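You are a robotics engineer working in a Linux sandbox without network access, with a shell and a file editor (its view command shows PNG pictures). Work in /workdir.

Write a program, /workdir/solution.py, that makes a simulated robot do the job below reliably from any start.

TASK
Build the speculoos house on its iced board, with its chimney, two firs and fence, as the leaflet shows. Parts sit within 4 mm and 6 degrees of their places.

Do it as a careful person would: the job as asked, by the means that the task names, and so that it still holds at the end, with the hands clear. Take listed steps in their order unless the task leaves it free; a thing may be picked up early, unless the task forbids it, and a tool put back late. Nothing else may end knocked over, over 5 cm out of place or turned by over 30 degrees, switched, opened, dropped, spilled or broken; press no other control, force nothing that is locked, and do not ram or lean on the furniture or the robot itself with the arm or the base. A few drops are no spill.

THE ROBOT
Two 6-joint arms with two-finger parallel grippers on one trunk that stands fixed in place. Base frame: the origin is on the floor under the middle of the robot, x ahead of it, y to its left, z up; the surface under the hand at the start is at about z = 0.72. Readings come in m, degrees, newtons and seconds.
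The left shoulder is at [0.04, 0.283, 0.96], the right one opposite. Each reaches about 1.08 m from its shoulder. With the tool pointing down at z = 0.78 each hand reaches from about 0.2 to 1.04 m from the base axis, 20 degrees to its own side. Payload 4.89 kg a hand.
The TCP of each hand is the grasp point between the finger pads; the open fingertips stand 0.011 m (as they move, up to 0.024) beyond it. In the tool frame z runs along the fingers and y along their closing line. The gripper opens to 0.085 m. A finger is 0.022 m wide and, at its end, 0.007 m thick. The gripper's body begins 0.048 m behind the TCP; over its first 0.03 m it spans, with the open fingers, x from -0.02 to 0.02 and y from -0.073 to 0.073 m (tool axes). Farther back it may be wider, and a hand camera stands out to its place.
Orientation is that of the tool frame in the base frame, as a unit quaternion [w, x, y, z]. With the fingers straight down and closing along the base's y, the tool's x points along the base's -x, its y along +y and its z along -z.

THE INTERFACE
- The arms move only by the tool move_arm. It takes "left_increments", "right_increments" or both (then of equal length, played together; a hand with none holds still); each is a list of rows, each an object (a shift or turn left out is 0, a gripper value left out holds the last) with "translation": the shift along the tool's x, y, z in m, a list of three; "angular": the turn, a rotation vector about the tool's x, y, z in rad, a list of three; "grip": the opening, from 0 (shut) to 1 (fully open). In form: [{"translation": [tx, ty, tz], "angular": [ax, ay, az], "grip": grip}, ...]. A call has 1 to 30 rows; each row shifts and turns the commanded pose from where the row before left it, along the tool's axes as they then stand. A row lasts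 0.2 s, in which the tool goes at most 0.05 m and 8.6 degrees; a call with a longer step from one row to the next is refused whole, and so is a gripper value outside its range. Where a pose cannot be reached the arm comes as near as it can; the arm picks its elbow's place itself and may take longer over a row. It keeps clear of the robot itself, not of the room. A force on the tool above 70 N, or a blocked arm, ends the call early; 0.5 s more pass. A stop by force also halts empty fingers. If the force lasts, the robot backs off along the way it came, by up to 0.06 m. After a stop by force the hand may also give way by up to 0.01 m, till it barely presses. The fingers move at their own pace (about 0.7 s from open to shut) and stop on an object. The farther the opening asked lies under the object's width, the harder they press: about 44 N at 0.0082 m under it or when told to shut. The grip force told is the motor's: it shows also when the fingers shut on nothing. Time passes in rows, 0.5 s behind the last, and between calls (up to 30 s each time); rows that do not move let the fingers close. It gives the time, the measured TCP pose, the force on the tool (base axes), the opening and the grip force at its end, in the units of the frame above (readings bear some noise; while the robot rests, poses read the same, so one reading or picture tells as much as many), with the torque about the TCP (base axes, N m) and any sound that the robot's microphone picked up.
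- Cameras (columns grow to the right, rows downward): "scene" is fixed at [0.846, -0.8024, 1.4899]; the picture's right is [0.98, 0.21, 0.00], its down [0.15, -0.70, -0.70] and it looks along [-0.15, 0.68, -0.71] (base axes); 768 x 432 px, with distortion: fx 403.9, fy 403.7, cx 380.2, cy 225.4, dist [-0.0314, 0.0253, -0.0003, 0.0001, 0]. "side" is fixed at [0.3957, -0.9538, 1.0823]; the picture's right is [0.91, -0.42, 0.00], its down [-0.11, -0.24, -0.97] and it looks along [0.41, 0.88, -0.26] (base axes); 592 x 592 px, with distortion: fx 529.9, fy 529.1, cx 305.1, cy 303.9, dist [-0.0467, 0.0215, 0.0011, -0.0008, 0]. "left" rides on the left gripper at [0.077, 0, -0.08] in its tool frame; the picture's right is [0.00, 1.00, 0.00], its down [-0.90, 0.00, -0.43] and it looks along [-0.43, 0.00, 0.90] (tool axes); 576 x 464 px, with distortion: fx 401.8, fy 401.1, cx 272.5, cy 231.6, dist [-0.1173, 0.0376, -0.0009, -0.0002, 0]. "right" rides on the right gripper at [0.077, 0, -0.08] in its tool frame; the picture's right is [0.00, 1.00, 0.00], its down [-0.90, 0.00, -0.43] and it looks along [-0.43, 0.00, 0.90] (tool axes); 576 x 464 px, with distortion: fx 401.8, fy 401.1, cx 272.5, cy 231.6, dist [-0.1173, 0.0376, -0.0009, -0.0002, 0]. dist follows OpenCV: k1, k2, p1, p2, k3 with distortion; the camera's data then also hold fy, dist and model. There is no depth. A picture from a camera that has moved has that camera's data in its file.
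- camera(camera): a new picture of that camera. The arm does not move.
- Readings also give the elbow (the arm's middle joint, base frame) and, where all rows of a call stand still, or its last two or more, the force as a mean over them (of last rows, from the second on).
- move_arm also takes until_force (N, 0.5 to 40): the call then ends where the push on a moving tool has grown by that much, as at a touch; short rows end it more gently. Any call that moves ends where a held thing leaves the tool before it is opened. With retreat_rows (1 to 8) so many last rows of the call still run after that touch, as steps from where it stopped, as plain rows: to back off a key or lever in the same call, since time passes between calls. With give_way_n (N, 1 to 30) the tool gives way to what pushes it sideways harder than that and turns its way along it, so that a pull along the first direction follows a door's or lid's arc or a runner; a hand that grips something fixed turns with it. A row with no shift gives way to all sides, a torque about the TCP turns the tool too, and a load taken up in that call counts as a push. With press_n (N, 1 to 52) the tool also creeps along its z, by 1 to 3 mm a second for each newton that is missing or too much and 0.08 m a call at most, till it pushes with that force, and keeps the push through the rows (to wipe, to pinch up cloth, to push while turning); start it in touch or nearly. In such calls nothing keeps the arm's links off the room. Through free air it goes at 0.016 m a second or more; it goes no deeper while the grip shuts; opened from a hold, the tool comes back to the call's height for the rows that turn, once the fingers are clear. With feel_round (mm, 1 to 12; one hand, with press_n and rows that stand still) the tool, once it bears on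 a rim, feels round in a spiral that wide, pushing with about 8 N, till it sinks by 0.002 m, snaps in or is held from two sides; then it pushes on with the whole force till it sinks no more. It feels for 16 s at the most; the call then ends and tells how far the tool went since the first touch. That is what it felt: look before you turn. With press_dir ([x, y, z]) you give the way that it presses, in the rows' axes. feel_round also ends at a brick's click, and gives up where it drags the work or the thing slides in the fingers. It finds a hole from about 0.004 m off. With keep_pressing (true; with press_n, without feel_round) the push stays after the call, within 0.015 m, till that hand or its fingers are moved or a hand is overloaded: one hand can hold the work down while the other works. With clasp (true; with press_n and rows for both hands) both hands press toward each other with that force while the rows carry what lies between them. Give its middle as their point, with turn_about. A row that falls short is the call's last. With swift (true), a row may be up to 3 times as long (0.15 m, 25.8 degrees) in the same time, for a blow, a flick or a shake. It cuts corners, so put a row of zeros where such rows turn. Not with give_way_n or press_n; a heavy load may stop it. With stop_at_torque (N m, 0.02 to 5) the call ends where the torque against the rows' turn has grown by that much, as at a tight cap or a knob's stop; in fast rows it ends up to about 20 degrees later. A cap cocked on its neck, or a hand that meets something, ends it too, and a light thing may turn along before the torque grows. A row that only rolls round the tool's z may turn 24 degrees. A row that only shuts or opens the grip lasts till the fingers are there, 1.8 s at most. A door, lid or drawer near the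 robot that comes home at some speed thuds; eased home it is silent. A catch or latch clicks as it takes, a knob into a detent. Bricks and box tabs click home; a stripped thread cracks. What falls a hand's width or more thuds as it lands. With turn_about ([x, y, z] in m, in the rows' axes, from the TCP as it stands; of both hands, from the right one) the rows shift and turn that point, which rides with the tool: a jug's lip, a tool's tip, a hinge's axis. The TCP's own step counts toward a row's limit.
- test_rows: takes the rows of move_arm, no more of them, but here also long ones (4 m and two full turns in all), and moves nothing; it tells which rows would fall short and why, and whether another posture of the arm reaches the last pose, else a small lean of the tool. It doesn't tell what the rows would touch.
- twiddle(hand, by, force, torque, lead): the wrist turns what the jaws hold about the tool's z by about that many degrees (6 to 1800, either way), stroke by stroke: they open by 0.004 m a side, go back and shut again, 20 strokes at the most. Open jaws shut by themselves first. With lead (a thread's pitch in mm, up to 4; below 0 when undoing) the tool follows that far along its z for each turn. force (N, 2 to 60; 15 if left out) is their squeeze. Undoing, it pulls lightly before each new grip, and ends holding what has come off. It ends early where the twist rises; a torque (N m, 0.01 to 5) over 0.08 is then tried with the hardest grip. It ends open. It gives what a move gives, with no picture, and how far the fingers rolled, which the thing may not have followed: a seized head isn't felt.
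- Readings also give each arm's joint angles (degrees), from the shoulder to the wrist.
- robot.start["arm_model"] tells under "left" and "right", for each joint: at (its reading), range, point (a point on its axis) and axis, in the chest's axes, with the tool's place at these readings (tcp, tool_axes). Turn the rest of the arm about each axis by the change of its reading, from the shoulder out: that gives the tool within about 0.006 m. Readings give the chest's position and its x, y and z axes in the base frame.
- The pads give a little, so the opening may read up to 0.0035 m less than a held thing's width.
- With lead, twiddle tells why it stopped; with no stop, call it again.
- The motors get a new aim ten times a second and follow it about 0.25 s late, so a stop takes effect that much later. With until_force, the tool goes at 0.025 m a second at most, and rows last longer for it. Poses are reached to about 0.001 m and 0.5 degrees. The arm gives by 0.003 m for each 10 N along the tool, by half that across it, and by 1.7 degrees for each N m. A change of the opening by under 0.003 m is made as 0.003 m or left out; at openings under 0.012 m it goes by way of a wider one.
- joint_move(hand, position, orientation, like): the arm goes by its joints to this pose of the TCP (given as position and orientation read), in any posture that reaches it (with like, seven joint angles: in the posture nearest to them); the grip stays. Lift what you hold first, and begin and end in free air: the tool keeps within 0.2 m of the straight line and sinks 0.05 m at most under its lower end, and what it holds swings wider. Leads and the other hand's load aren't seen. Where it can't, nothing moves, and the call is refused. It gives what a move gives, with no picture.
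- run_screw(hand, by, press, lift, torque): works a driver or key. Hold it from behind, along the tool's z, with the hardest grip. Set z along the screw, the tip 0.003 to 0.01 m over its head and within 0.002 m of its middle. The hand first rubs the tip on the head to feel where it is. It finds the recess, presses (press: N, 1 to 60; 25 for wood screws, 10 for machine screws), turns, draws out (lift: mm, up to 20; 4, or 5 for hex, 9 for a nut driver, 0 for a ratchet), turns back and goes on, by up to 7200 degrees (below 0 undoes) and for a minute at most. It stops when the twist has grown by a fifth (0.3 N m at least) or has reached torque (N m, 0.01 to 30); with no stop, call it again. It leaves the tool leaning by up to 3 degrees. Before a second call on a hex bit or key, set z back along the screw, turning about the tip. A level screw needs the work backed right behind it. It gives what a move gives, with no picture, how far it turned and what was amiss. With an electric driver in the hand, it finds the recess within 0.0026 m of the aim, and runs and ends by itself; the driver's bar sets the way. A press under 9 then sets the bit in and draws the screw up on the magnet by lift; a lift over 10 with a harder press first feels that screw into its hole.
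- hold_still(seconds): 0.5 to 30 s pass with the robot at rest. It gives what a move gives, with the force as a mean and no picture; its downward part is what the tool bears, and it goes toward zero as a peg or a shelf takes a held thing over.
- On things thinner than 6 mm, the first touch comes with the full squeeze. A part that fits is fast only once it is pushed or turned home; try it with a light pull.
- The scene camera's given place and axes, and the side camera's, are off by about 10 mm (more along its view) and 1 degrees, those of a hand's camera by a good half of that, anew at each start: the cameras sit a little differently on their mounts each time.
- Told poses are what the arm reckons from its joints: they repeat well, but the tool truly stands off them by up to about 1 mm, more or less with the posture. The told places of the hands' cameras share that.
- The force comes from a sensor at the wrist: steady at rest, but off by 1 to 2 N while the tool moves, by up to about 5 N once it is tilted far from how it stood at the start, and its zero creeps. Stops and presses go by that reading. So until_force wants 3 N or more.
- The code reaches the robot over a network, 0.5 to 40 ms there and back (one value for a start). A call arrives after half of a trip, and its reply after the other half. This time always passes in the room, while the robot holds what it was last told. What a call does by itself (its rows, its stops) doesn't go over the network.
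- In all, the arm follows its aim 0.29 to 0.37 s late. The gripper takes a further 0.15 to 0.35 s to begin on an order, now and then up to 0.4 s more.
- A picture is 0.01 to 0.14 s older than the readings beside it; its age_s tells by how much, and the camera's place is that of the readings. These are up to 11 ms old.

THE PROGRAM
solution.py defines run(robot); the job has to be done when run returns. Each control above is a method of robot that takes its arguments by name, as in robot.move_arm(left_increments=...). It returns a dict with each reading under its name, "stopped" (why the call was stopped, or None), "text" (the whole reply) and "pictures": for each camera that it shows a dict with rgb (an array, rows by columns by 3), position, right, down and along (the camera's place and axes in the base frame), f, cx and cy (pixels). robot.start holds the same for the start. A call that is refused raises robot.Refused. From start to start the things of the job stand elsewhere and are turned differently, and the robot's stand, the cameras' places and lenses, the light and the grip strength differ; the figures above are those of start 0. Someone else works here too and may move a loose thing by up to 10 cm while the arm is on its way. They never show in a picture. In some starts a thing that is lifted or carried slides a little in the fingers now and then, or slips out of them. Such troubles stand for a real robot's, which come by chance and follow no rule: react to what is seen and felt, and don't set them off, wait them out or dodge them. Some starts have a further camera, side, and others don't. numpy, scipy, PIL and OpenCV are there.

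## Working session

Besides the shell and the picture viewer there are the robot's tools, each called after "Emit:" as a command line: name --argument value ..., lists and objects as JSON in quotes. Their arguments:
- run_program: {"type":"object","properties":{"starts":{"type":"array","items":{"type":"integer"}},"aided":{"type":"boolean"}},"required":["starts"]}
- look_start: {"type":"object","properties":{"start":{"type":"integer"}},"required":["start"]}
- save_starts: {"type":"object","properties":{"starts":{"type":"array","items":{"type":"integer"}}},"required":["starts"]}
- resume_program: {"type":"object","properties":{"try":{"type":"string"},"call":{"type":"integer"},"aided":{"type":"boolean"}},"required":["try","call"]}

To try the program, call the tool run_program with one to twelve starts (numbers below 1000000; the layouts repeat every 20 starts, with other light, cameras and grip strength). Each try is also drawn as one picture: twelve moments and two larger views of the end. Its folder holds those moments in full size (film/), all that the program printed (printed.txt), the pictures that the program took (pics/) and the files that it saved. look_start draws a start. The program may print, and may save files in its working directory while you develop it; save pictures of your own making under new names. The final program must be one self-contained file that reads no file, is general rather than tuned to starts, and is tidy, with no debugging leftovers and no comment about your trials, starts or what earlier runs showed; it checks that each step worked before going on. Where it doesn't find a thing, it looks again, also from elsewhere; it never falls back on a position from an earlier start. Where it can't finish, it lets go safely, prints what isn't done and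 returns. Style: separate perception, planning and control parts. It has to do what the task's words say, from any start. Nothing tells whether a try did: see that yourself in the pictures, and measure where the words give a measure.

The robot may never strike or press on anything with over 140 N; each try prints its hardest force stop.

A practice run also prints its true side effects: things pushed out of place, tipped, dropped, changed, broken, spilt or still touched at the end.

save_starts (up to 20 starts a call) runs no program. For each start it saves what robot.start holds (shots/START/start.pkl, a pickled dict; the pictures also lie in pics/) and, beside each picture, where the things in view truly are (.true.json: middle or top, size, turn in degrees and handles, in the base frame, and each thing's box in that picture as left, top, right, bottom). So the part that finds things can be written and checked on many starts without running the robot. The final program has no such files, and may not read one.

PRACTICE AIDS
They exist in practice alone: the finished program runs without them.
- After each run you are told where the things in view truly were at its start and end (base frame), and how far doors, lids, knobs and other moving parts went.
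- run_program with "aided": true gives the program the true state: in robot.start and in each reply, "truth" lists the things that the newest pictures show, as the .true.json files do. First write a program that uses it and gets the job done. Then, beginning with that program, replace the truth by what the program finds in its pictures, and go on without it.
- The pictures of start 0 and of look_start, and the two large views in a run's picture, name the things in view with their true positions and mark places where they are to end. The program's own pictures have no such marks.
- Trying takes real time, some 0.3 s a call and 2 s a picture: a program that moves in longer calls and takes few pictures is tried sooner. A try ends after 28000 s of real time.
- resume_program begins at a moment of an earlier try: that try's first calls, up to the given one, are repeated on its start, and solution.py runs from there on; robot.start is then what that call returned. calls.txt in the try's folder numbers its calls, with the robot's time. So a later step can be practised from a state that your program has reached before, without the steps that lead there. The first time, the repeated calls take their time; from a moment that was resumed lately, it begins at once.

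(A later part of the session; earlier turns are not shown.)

```bash
cd /workdir; wc -l solution.py; grep -n "^def \|^class \|    def " solution.py
```

```text
2124 solution.py
25:def frame(rotation=np.eye(3), position=(0, 0, 0)):
31:def shift(vector):
35:def mm(x=0.0, y=0.0, z=0.0):
40:def turn(axis, degrees):
48:def inverse(pose):
52:def apply(pose, points):
56:def twist(step):
61:def untwist(pose):
65:def apart(a, b):
71:def raised(pose, height):
75:def heading(pose):
79:def tilt(pose):
83:def levelled(pose, level):
88:def swung(pose, pivot, rotation):
93:def line(start, end, stride):
100:def unit(vectors):
104:def mirrored(half):
109:def oblong(x0, x1, z0, z1):
113:def counter_clockwise(drawn):
120:def along_outline(outline, spacing):
130:def lifted(flat, y):
135:class Prism:
141:    def __init__(self, outline, thickness, colour=None, place=np.eye(4)):
156:    def local_distance(self, points):
168:    def hides(self, eye, points, margin):
182:    def edges(self, spacing):
196:    def faces(self, spacing, inset=0.0):
198:        def spread(low, high):
210:def block(x, y, z, colour=None):
215:class Shape:
221:    def __init__(self, prisms, patches=()):
228:    def hull_points(self, spacing=4 * MM):
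233:    def distance(self, points, limit=0.03):
240:    def distances(self, points):
243:    def hides(self, eye, points, margin):
250:class Thing:
253:    def __init__(self, kind, pose, shape=None):
257:    def centre(self):
275:def plate(half_outline, patches):
281:def window(half_width, low, high):
285:def rails(x, y, half_length, height, groove):
290:def board_shape():
303:def rack_shape(width, slots):
369:def seatings(kind, seat):
374:def cocked(kind, seat):
389:def finger_reach(opening):
395:def hand_shape(opening):
422:def classify(rgb):
441:def pick_pixels(image, pixels, interpolation=cv2.INTER_NEAREST):
446:class Camera:
449:    def __init__(self):
452:    def balanced(self, rgb):
466:class View:
469:    def __init__(self, picture, camera, tool, opening):
480:    def pose(self):
483:    def project(self, points, pose=None):
496:    def free(self):
507:    def unhidden(self, points, things, own=None):
520:    def backed_by(self, points, things, margin):
533:class Fit(namedtuple("Fit", "pose count expected")):
537:    def share(self):
541:    def support(self):
545:    def is_convincing(self):
550:def contours(kind):
568:def step_response(profiles, lengths, middle, window):
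576:def sharpen(view, pixels, normals):
586:def match_edges(view, thing, others, slack):
633:def fit(things, views, others, spread, slack, axes=None, calibrate=False):
645:    def motion(at):
648:    def misses(at):
679:def silhouette(outline, height, colours, inset, around=None):
689:def template(kind):
706:    def leaflet_row(up, across, weight):
715:class Map:
718:    def __init__(self, views, low, high, cell):
722:    def evidence(self, height, colours):
734:def search(kind, views, low, high, height, yaws=None, count=3):
760:def covered(view, things, margin):
776:def unexplained(view, kind, others):
789:def outer_faces(shape):
798:def best_of_each_way_up(turns, scores, count):
806:def search_any_way_up(kind, views, others, middle, reach, table):
816:    def blurred(blur):
820:    def worth(images, turns, centres):
869:def around(point, reach):
874:class Scene:
877:    def __init__(self):
881:    def loose(self, kind):
884:    def seated(self):
887:    def besides(self, *left_out):
891:    def open_seats(self, kind):
895:    def is_built_over(self, part):
900:    def vacant_slots(self, part):
907:    def riders(self, base):
912:    def base_under(self, point):
917:    def stood_up(self, pose):
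923:    def nearest_seat(self, kind, pose):
930:    def clearance(self, bodies, limit, skip=None, spacing=4 * MM):
942:    def put(self, thing, pose):
950:    def check_seat(self, part):
960:    def best_views(self, thing, views, count=3):
967:    def measure(self, thing, views, slack, others=None):
972:    def measure_furniture(self, thing, views, slack, others):
981:    def measure_part(self, thing, views, slack, others):
983:        def fits(starts, spread, reach, rise=np.inf):
996:    def is_still_there(self, part, view):
999:    def calibrate(self, views):
1001:        def at_level(pose):
1011:    def measure_board(self, views):
1019:    def measure_held(self, part, view):
1023:    def review(self, views):
1039:    def seek(self, kind, views, area=WORK_AREA, missed=None):
1058:    def relocate_base(self, thing, views):
1068:    def discover(self, part, views, spot, reach):
1072:        def is_at_rest(result, below, above):
1076:        def is_another_part(result):
1081:        def worth(result):
1085:        def best_of(poses):
1094:    def take_stock(self, views):
1109:    def fill_rack(self, rack, views):
1114:        def tried(pose, names):
1129:    def map_table(self, views):
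1152:class Arm:
1157:    def __init__(self, model, chest):
1161:        def in_plane(a, b):
1169:    def joints(self, pose):
1183:    def reaches(self, pose, spare=3):
1188:    def layout(self, joints):
1193:        def toward(angle):
1208:    def sweep(self, start, end):
1212:        def poses(count):
1250:def other(hand):
1254:def nearer_hand(point):
1258:def wide_opening(width):
1262:def narrow_opening(width):
1266:def backed(tool, distance=STANDOFF):
1271:def between_pads(hold, grasp):
1277:def way_in(kind, seat, start):
1291:def face_grasp(kind, x, z, lean, side):
1303:def grasps(kind):
1312:def rescue_grasps(kind):
1328:def hands_apart(giving, taking):
1330:    def gap(still, moving, opening, distances):
1338:class Planner:
1341:    def __init__(self, scene, arms):
1346:    def balls(self, hand, tool):
1349:    def arm_is_clear(self, hand, tool):
1354:    def is_roomy(self, hand, tool, opening):
1358:    def free_height(self, part, pose):
1365:    def strain(self, hand, tool, rise):
1373:    def hand_fits(self, hand, part, tool, width, opening, rise, margin):
1379:    def approach_opening(self, width):
1382:    def can_take(self, hand, part, tool, width, rise, leeway=0.0):
1385:    def can_leave(self, hand, part, tool, width, rise, leeway=0.0):
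1388:    def within_reach(self, hand, tool, pivot):
1400:    def viewpoint(self, hand, target, distance, yaw=0, pitch=0, sideways=0):
1408:    def side_views(self, hand, part, tool, opening):
1421:    def route(self, hand, start, end, opening, part=None, hold=None):
1426:        def room(tool):
1430:        def climb(foot, drift):
1440:        def ladder(foot):
1459:    def price(self, hand, grasp):
1463:    def carries(self, hand, part, grasp, start, end):
1466:    def transfer(self, parts, choices, targets):
1496:    def stands(self, hand, part, choices, targets, has_room, count):
1510:    def meeting(self, giving, taking):
1528:    def handover(self, part, targets):
1549:    def stopovers(self, part, attitude=np.eye(4)):
1559:    def by_stopover(self, part, choices, targets):
1573:    def ways_on(self, kind):
1589:    def next_move(self, kind):
1604:class Setback(Exception):
1608:class Stuck(Exception):
1616:class Hand:
1619:    def __init__(self, robot, name):
1623:    def pose(self):
1628:    def opening(self):
1632:    def squeeze(self):
1636:    def is_holding(self):
1639:    def note(self, reading):
1645:    def look(self):
1650:    def send(self, rows, **options):
1661:    def rest(self):
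1670:    def follow(self, poses, **options):
1683:    def go(self, corners, stride):
1691:    def align(self, pose, point):
1698:    def feel_toward(self, pose, stride=2.5 * MM, touch=5.0):
1703:    def set_opening(self, opening):
1706:    def grip(self, width):
1719:    def let_go(self, distance=STANDOFF):
1747:class Builder:
1750:    def __init__(self, robot):
1759:    def switch_to(self, name):
1764:    def travel(self, end):
1773:    def park(self, name):
1778:    def use(self, name):
1783:    def view_of(self, target, distance, attitude=(0, 0, 0)):
1793:    def look_around(self, target, distance):
1799:    def overview(self, name, number):
1803:    def survey(self):
1830:    def calibrate(self, name):
1842:    def search_near(self, part, spot, distance):
1858:    def places_to_look(self, thing):
1865:    def find_again(self, part):
1874:    def find_board_again(self):
1883:    def inspect(self):
1895:    def miss(self, part):
1901:    def update(self, part, views, slack):
1908:    def views_beside(self, part, tool, count):
1919:    def take(self, part, grasp):
1945:    def lift(self):
1952:    def hand_over(self, move):
1962:    def hover(self, move):
1966:        def tool():
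1971:        def measured():
1990:    def lower(self, tool):
2009:    def set_down(self, move):
2027:    def attempt(self, kind):
2045:    def put_back(self):
2064:    def recover(self):
2083:    def let_go_safely(self):
2096:    def unfinished(self):
2100:    def build(self):
2118:def run(robot):
```

```bash
cd /workdir; ls runs/019_start198/pics | head -8; cat > /tmp/sheet.py <<'E'
import sys,glob,os,json
from PIL import Image,ImageDraw
d=sys.argv[1]; a=int(sys.argv[2]); b=int(sys.argv[3]); out=sys.argv[4]
fs=sorted(glob.glob(d+'/pics/*.png'))[a:b]
W,H=216,174;C=9
R=(len(fs)+C-1)//C
im=Image.new('RGB',(W*C,H*R))
dr=ImageDraw.Draw(im)
for i,f in enumerate(fs):
    im.paste(Image.open(f).convert('RGB').resize((W,H)),((i%C)*W,(i//C)*H))
    dr.rectangle([(i%C)*W,(i//C)*H,(i%C)*W+90,(i//C)*H+12],fill='black')
    dr.text(((i%C)*W+2,(i//C)*H),os.path.basename(f)[:-4],fill='yellow')
im.save(out)
E
python3 /tmp/sheet.py runs/019_start199 14 77 /tmp/a199.png; python3 /tmp/sheet.py runs/019_start199 77 140 /tmp/b199.png; python3 /tmp/sheet.py runs/019_start198 14 70 /tmp/a198.png; python3 /tmp/sheet.py runs/019_start198 70 130 /tmp/b198.png; sed -n 1895,2124p solution.py
```

```text
000_left.json
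000_left.png
000_right.json
000_right.png
000_scene.json
000_scene.png
000_side.json
000_side.png
    def miss(self, part):
        """Looks for a part that is not where it was, and gives up the present attempt."""
        if not self.hands[other(self.hand.name)].load and not self.find_again(part):
            raise Stuck(f"the {part.kind} was not found")
        raise Setback(f"the {part.kind} was not where it had been")

    def update(self, part, views, slack):
        """Measures a part again."""
        result = self.scene.measure(part, views, slack)
        if not result.is_convincing:
            self.miss(part)
        self.scene.put(part, result.pose)

    def views_beside(self, part, tool, count):
        """Views of a part from the sides of a grasp."""
        views = []
        for pose in self.planner.side_views(self.hand.name, part, tool, round(self.hand.opening))[:count]:
            with suppress(Setback):
                self.travel(pose)
                views.append(self.hand.look())
        return views

    # One part

    def take(self, part, grasp):
        """Measures a part from the side and from straight ahead, and grips it."""
        scene, hand, opening = self.scene, self.hand, self.planner.approach_opening(grasp.width)
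        hand.set_opening(opening)
        views = self.views_beside(part, part.pose @ grasp.tool, 1 if tilt(part.pose) < 2 else 2)
        if scene.base_under(part.centre) is scene.board:
            scene.measure_board(views)
        if views:
            self.update(part, views, 8 * MM)
        self.travel(backed(part.pose @ grasp.tool))
        view = hand.look()
        if views and not scene.is_still_there(part, view):
            self.miss(part)
        self.update(part, views + [view], 3 * MM)
        if scene.check_seat(part):
            raise Setback(f"the {part.kind} sits in its place after all")
        tool = part.pose @ grasp.tool
        if not self.planner.can_take(hand.name, part, tool, grasp.width, 0, leeway=2.3 * MM):
            raise Setback(f"the fingers have no room at the {part.kind}")
        hand.align(backed(tool), np.array([0, 0, 0.02]))
        if hand.feel_toward(tool) > 3 * MM or not hand.grip(grasp.width):
            hand.set_opening(opening)
            hand.go([backed(tool)], 0.01)
            raise Setback(f"the fingers did not get hold of the {part.kind}")
        hand.load = Load(part, grasp, between_pads(inverse(hand.pose) @ part.pose, grasp), part.pose)

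    def lift(self):
        """Raises the held part out of what surrounds it."""
        hand, part = self.hand, self.hand.load.part
        if hand.feel_toward(raised(hand.pose, self.planner.free_height(part, part.pose)), 5 * MM, 14) > 5 * MM:
            hand.let_go()
            raise Setback(f"the {part.kind} did not come free")

    def hand_over(self, move):
        """Offers the held part in mid-air, where the other hand takes it."""
        giver = self.hand
        self.travel(move.target @ inverse(giver.load.hold))
        giver.rest()
        self.switch_to(move.onward.hand)
        self.take(move.part, move.onward.grasp)
        giver.let_go(80)
        self.use(move.onward.hand)

    def hover(self, move):
        """Brings the held part over its target, measuring the board on the way. Gives the tool's pose at the target."""
        scene, hand, part = self.scene, self.hand, move.part

        def tool():
            up_slope = mm(-1.0 * (part.kind == "roof"))
            target = move.target if move.seat is None else scene.board.pose @ move.seat @ up_slope
            return target @ inverse(hand.load.hold)

        def measured():
            view = hand.look()
            if move.seat is not None and scene.measure_board([view]) is False:
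                raise Setback("the board was not where it had been")
            return view
        rise = self.planner.free_height(part, tool() @ hand.load.hold)
        top = next((h for h in (0.05, 0.03, 0.01) if self.planner.arms[hand.name].reaches(raised(tool(), rise + h))), 0)
        self.travel(raised(tool(), rise + top))
        measured()
        low = rise + min(top, 0.008)
        if hand.feel_toward(raised(tool(), low), 5 * MM, 6) > 4 * MM:
            raise Setback(f"the {part.kind} touched something above its place")
        view = measured()
        held = scene.measure_held(part, view)
        if held.is_convincing:
            hand.load = hand.load._replace(hold=inverse(hand.pose) @ held.pose)
        hand.align(raised(tool(), low), hand.load.hold[:3, 3])
        return tool()

    def lower(self, tool):
        """Lowers the held part with a light touch until it is in place.

        Where it stops short it is tried a little aside: along itself, or across if it stops well above its entry.
        """
        hand, kind, hold = self.hand, self.hand.load.part.kind, self.hand.load.hold
        aside, nudges = [0, 0], [iter(NUDGES), iter(NUDGES[:4])]
        while None not in aside:
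            way = way_in(kind, tool @ hold @ mm(*aside), hand.pose[2, 3] - tool[2, 3])
            hand.follow([pose @ inverse(hold) for pose in way], until_force=LIGHT_TOUCH)
            height = hand.pose[2, 3] - tool[2, 3]
            if height < CAUGHT_WITHIN.get(kind, CAUGHT_IN_GROOVE):
                return
            hand.go([raised(hand.pose, 6 * MM)], 0.006)
            axis = int(height / MM > ENTRY_HEIGHTS.get(kind, np.inf) + 14)
            aside[axis] = next(nudges[axis], None)
        hand.go([raised(tool, hand.pose[2, 3] - tool[2, 3])], 0.003)
        raise Setback(f"the {kind} did not go in")

    def set_down(self, move):
        """Sets the held part at its target, lets go and checks how it stands."""
        scene, part = self.scene, move.part
        tool = self.hover(move)
        self.lower(tool)
        pose = tool @ self.hand.load.hold
        self.hand.let_go()
        part.pose = pose
        views = [self.hand.look()] + self.views_beside(part, tool, 1)
        scene.measure_board(views)
        result = scene.measure(part, views, 8 * MM)
        if result.is_convincing:
            scene.put(part, result.pose)
        elif not self.find_again(part):
            raise Setback(f"the {part.kind} was not seen after it was set down")
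        if move.seat is not None and not scene.check_seat(part):
            raise Setback(f"the {part.kind} does not sit right")

    def attempt(self, kind):
        """One try at bringing a part to one of its seats, or nearer to them."""
        self.scene.idle_hand = None
        move = self.planner.next_move(kind)
        if move is None:
            if not [part for part in self.scene.loose(kind) if self.find_again(part)]:
                raise Stuck(f"the {kind} was not found")
            raise Setback(f"no hand can bring the {kind} to its place")
        self.use(move.hand)
        self.take(move.part, move.grasp)
        self.lift()
        if move.onward:
            self.hand_over(move)
        self.set_down(move.onward or move)
        self.planner.tries.clear()

    # When something has gone wrong

    def put_back(self):
        """Returns the held part to where it was taken from, or stands it elsewhere, to be taken anew."""
        scene, hand = self.scene, self.hand
        part, grasp, hold, origin = hand.load
        hand.feel_toward(raised(hand.pose, self.planner.free_height(part, part.pose) + 10 * MM), 5 * MM, 14)
        places = self.planner.stopovers(part)
        if origin[2, 3] < scene.table + 0.1:
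            places.insert(len(places) if scene.base_under(origin[:3, 3]) is scene.board else 0, (None, origin))
        for _, pose in places:
            tool, rise = pose @ inverse(hold), self.planner.free_height(part, pose) + 15 * MM
            if (self.planner.strain(hand.name, tool, rise) < np.inf
                    and self.planner.can_leave(hand.name, part, tool, grasp.width, rise, leeway=TIGHT)):
                self.travel(raised(tool, rise))
                hand.feel_toward(raised(tool, -6 * MM), 1.5 * MM)
                hand.let_go()
                part.pose = pose
                return
        raise Stuck(f"the {part.kind} cannot be set down")

    def recover(self):
        """Frees both hands, finds what has fallen, and looks over the house if that may have been disturbed."""
        for hand in [hand for hand in self.hands.values() if hand.load]:
            part = hand.load.part
            self.use(hand.name)
            hand.rest()
            with suppress(Setback):
                if hand.is_holding:
                    self.put_back()
            if hand.is_holding:
                raise Stuck(f"the {part.kind} cannot be set down")
            if hand.load:
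                hand.load, part.pose = None, raised(part.pose, self.scene.table - part.centre[2])
                views = self.find_again(part)
                if views is None:
                    raise Stuck(f"the {part.kind} fell and was not found")
                self.scene.review(views)
            self.inspect()

    def let_go_safely(self):
        """Lowers whatever is still held until it rests on something, lets go and takes the hands away."""
        for name, hand in self.hands.items():
            with suppress(Setback):
                if hand.is_holding:
                    hand.feel_toward(raised(hand.pose, self.scene.table - hand.pose[2, 3]))
                    hand.let_go()
            hand.load = None
            with suppress(Setback):
                self.park(name)

    # The whole house

    def unfinished(self):
        """The kinds of part that still have open seats, in the order of the leaflet."""
        return [kind for kind in PARTS if not self.scene.board or self.scene.open_seats(kind)]

    def build(self):
        self.survey()
        attempts = Counter()
        while self.unfinished():
            kind = self.unfinished()[0]
            attempts[kind] += 1
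            if attempts[kind] > ATTEMPTS:
                raise Stuck(f"the {kind} could not be built in")
            with suppress(Setback):
                if any(hand.load for hand in self.hands.values()):
                    self.recover()
                else:
                    self.attempt(kind)
            with suppress(Setback):
                if not self.unfinished():
                    self.inspect()


def run(robot):
    builder = Builder(robot)
    try:
        builder.build()
    except Exception as trouble:
        print(f"Stopped, because {trouble}. Not built in: {', '.join(builder.unfinished()) or 'nothing'}.")
    builder.let_go_safely()
```

View /tmp/a199.png

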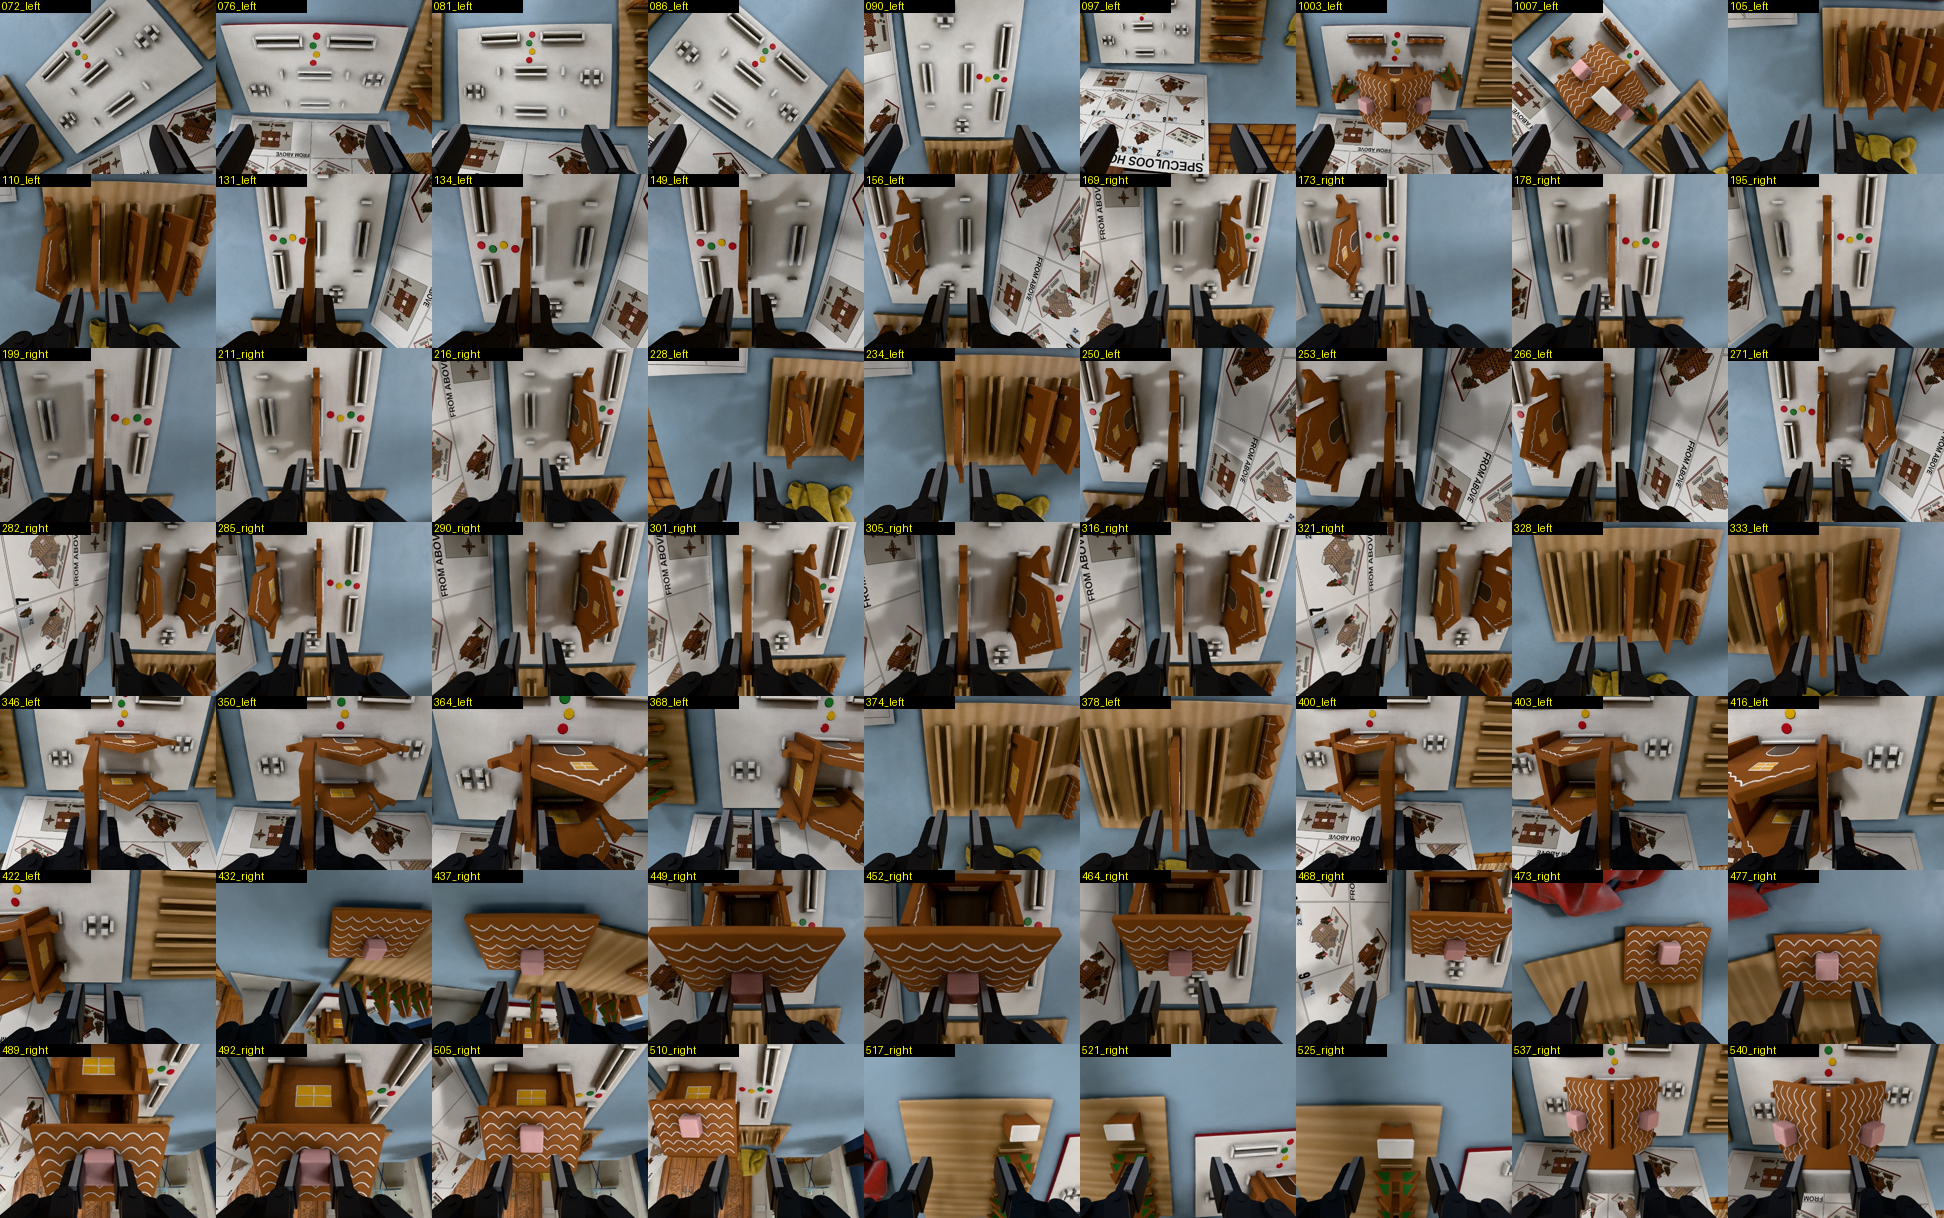

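View /tmp/b199.png

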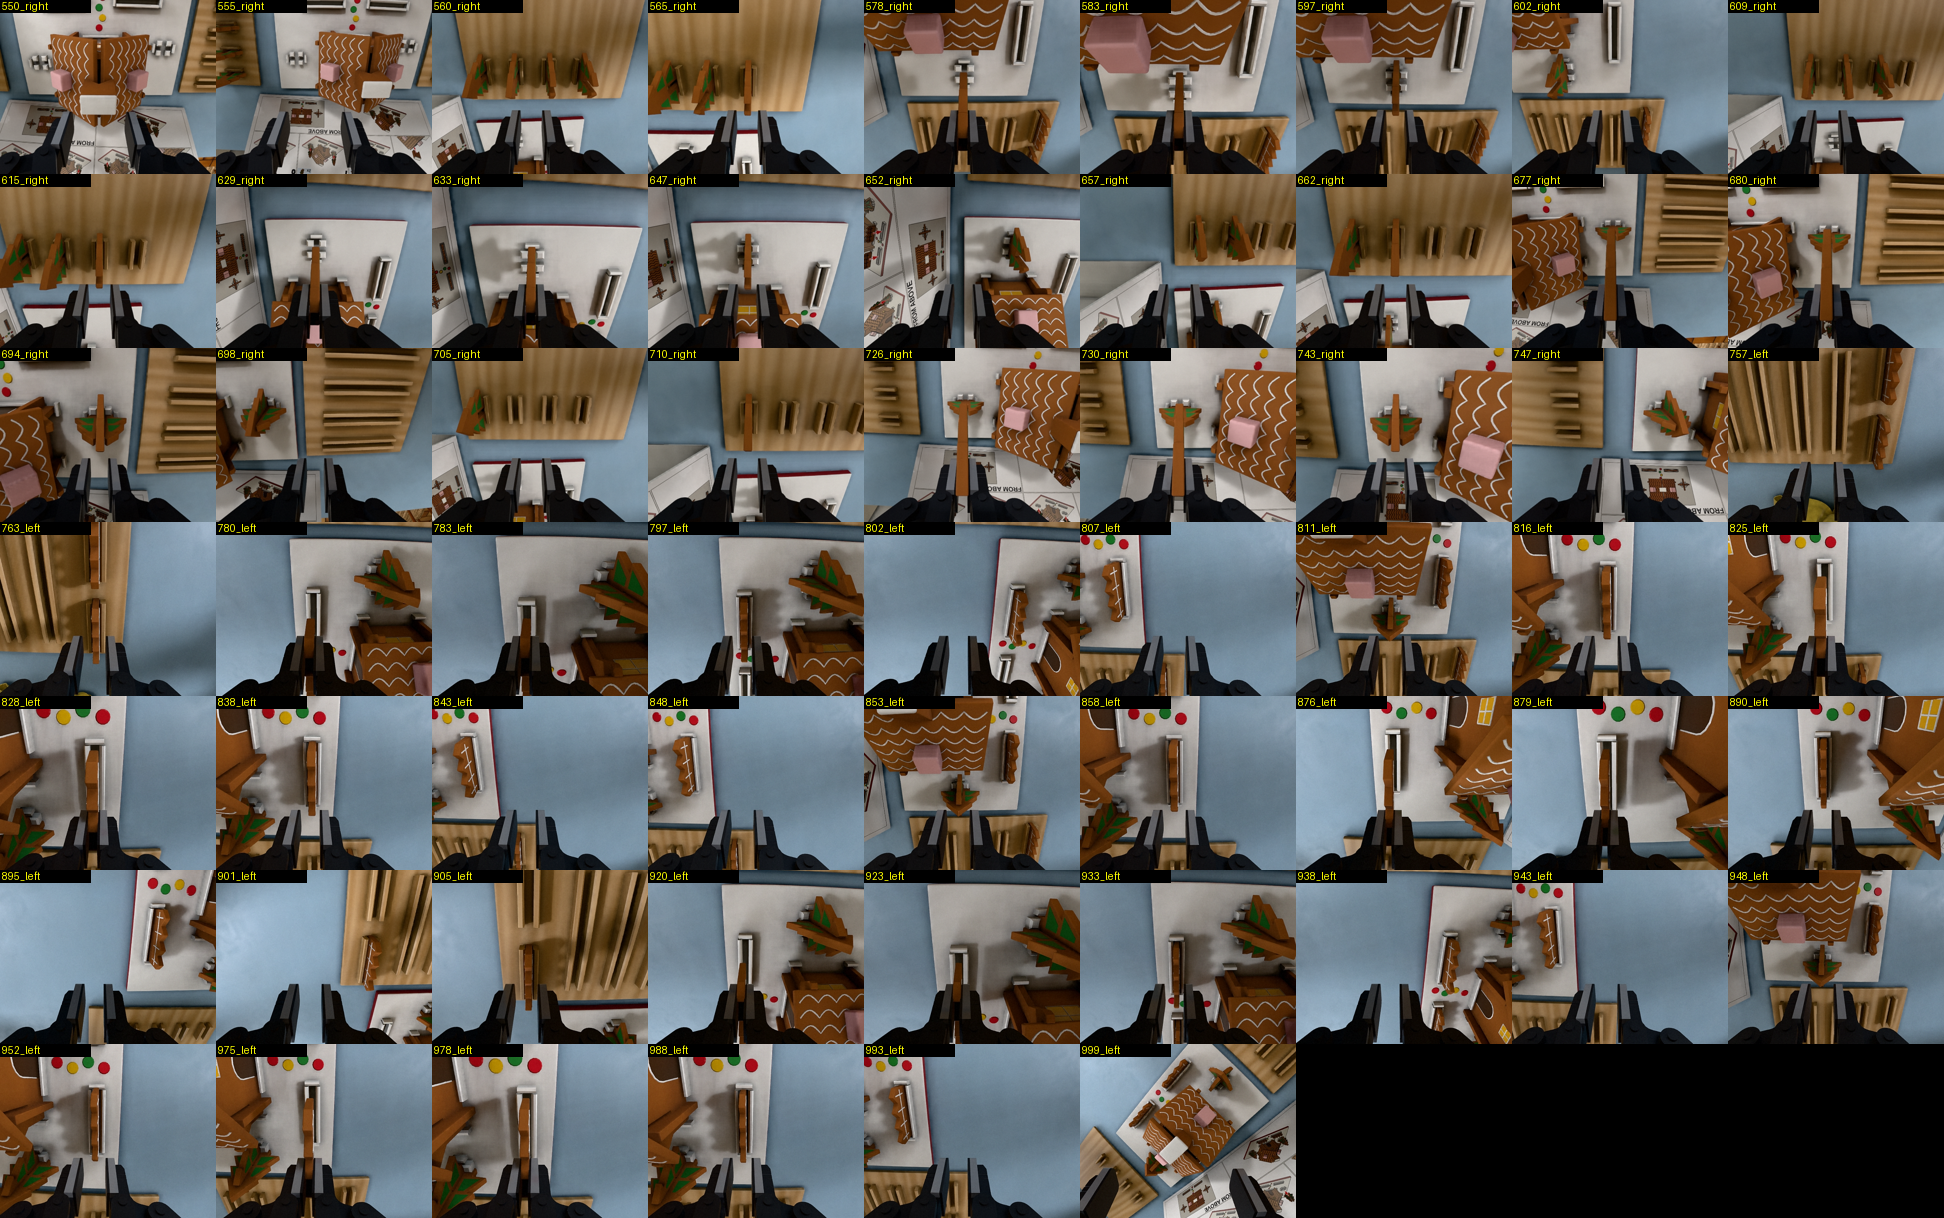

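```bash
cd /workdir; sed -i "s/fs=sorted(glob.glob(d+'\/pics\/\*.png'))/fs=sorted(glob.glob(d+'\/pics\/*.png'),key=lambda f:int(os.path.basename(f).split('_')[0]))/; s/W,H=216,174;C=9/W,H=162,130;C=12/" /tmp/sheet.py; for s in 198 200 191 197 205; do python3 /tmp/sheet.py runs/019_start$s 18 140 /tmp/s$s.png; done; ls -la /tmp/s*.png | head
```

```text
-rw-r--r-- 1 agent agent 2637425 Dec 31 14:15 /tmp/s191.png
-rw-r--r-- 1 agent agent 2763809 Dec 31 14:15 /tmp/s197.png
-rw-r--r-- 1 agent agent 3083653 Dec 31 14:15 /tmp/s198.png
-rw-r--r-- 1 agent agent 2623147 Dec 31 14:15 /tmp/s200.png
-rw-r--r-- 1 agent agent 2544350 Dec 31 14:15 /tmp/s205.png
```

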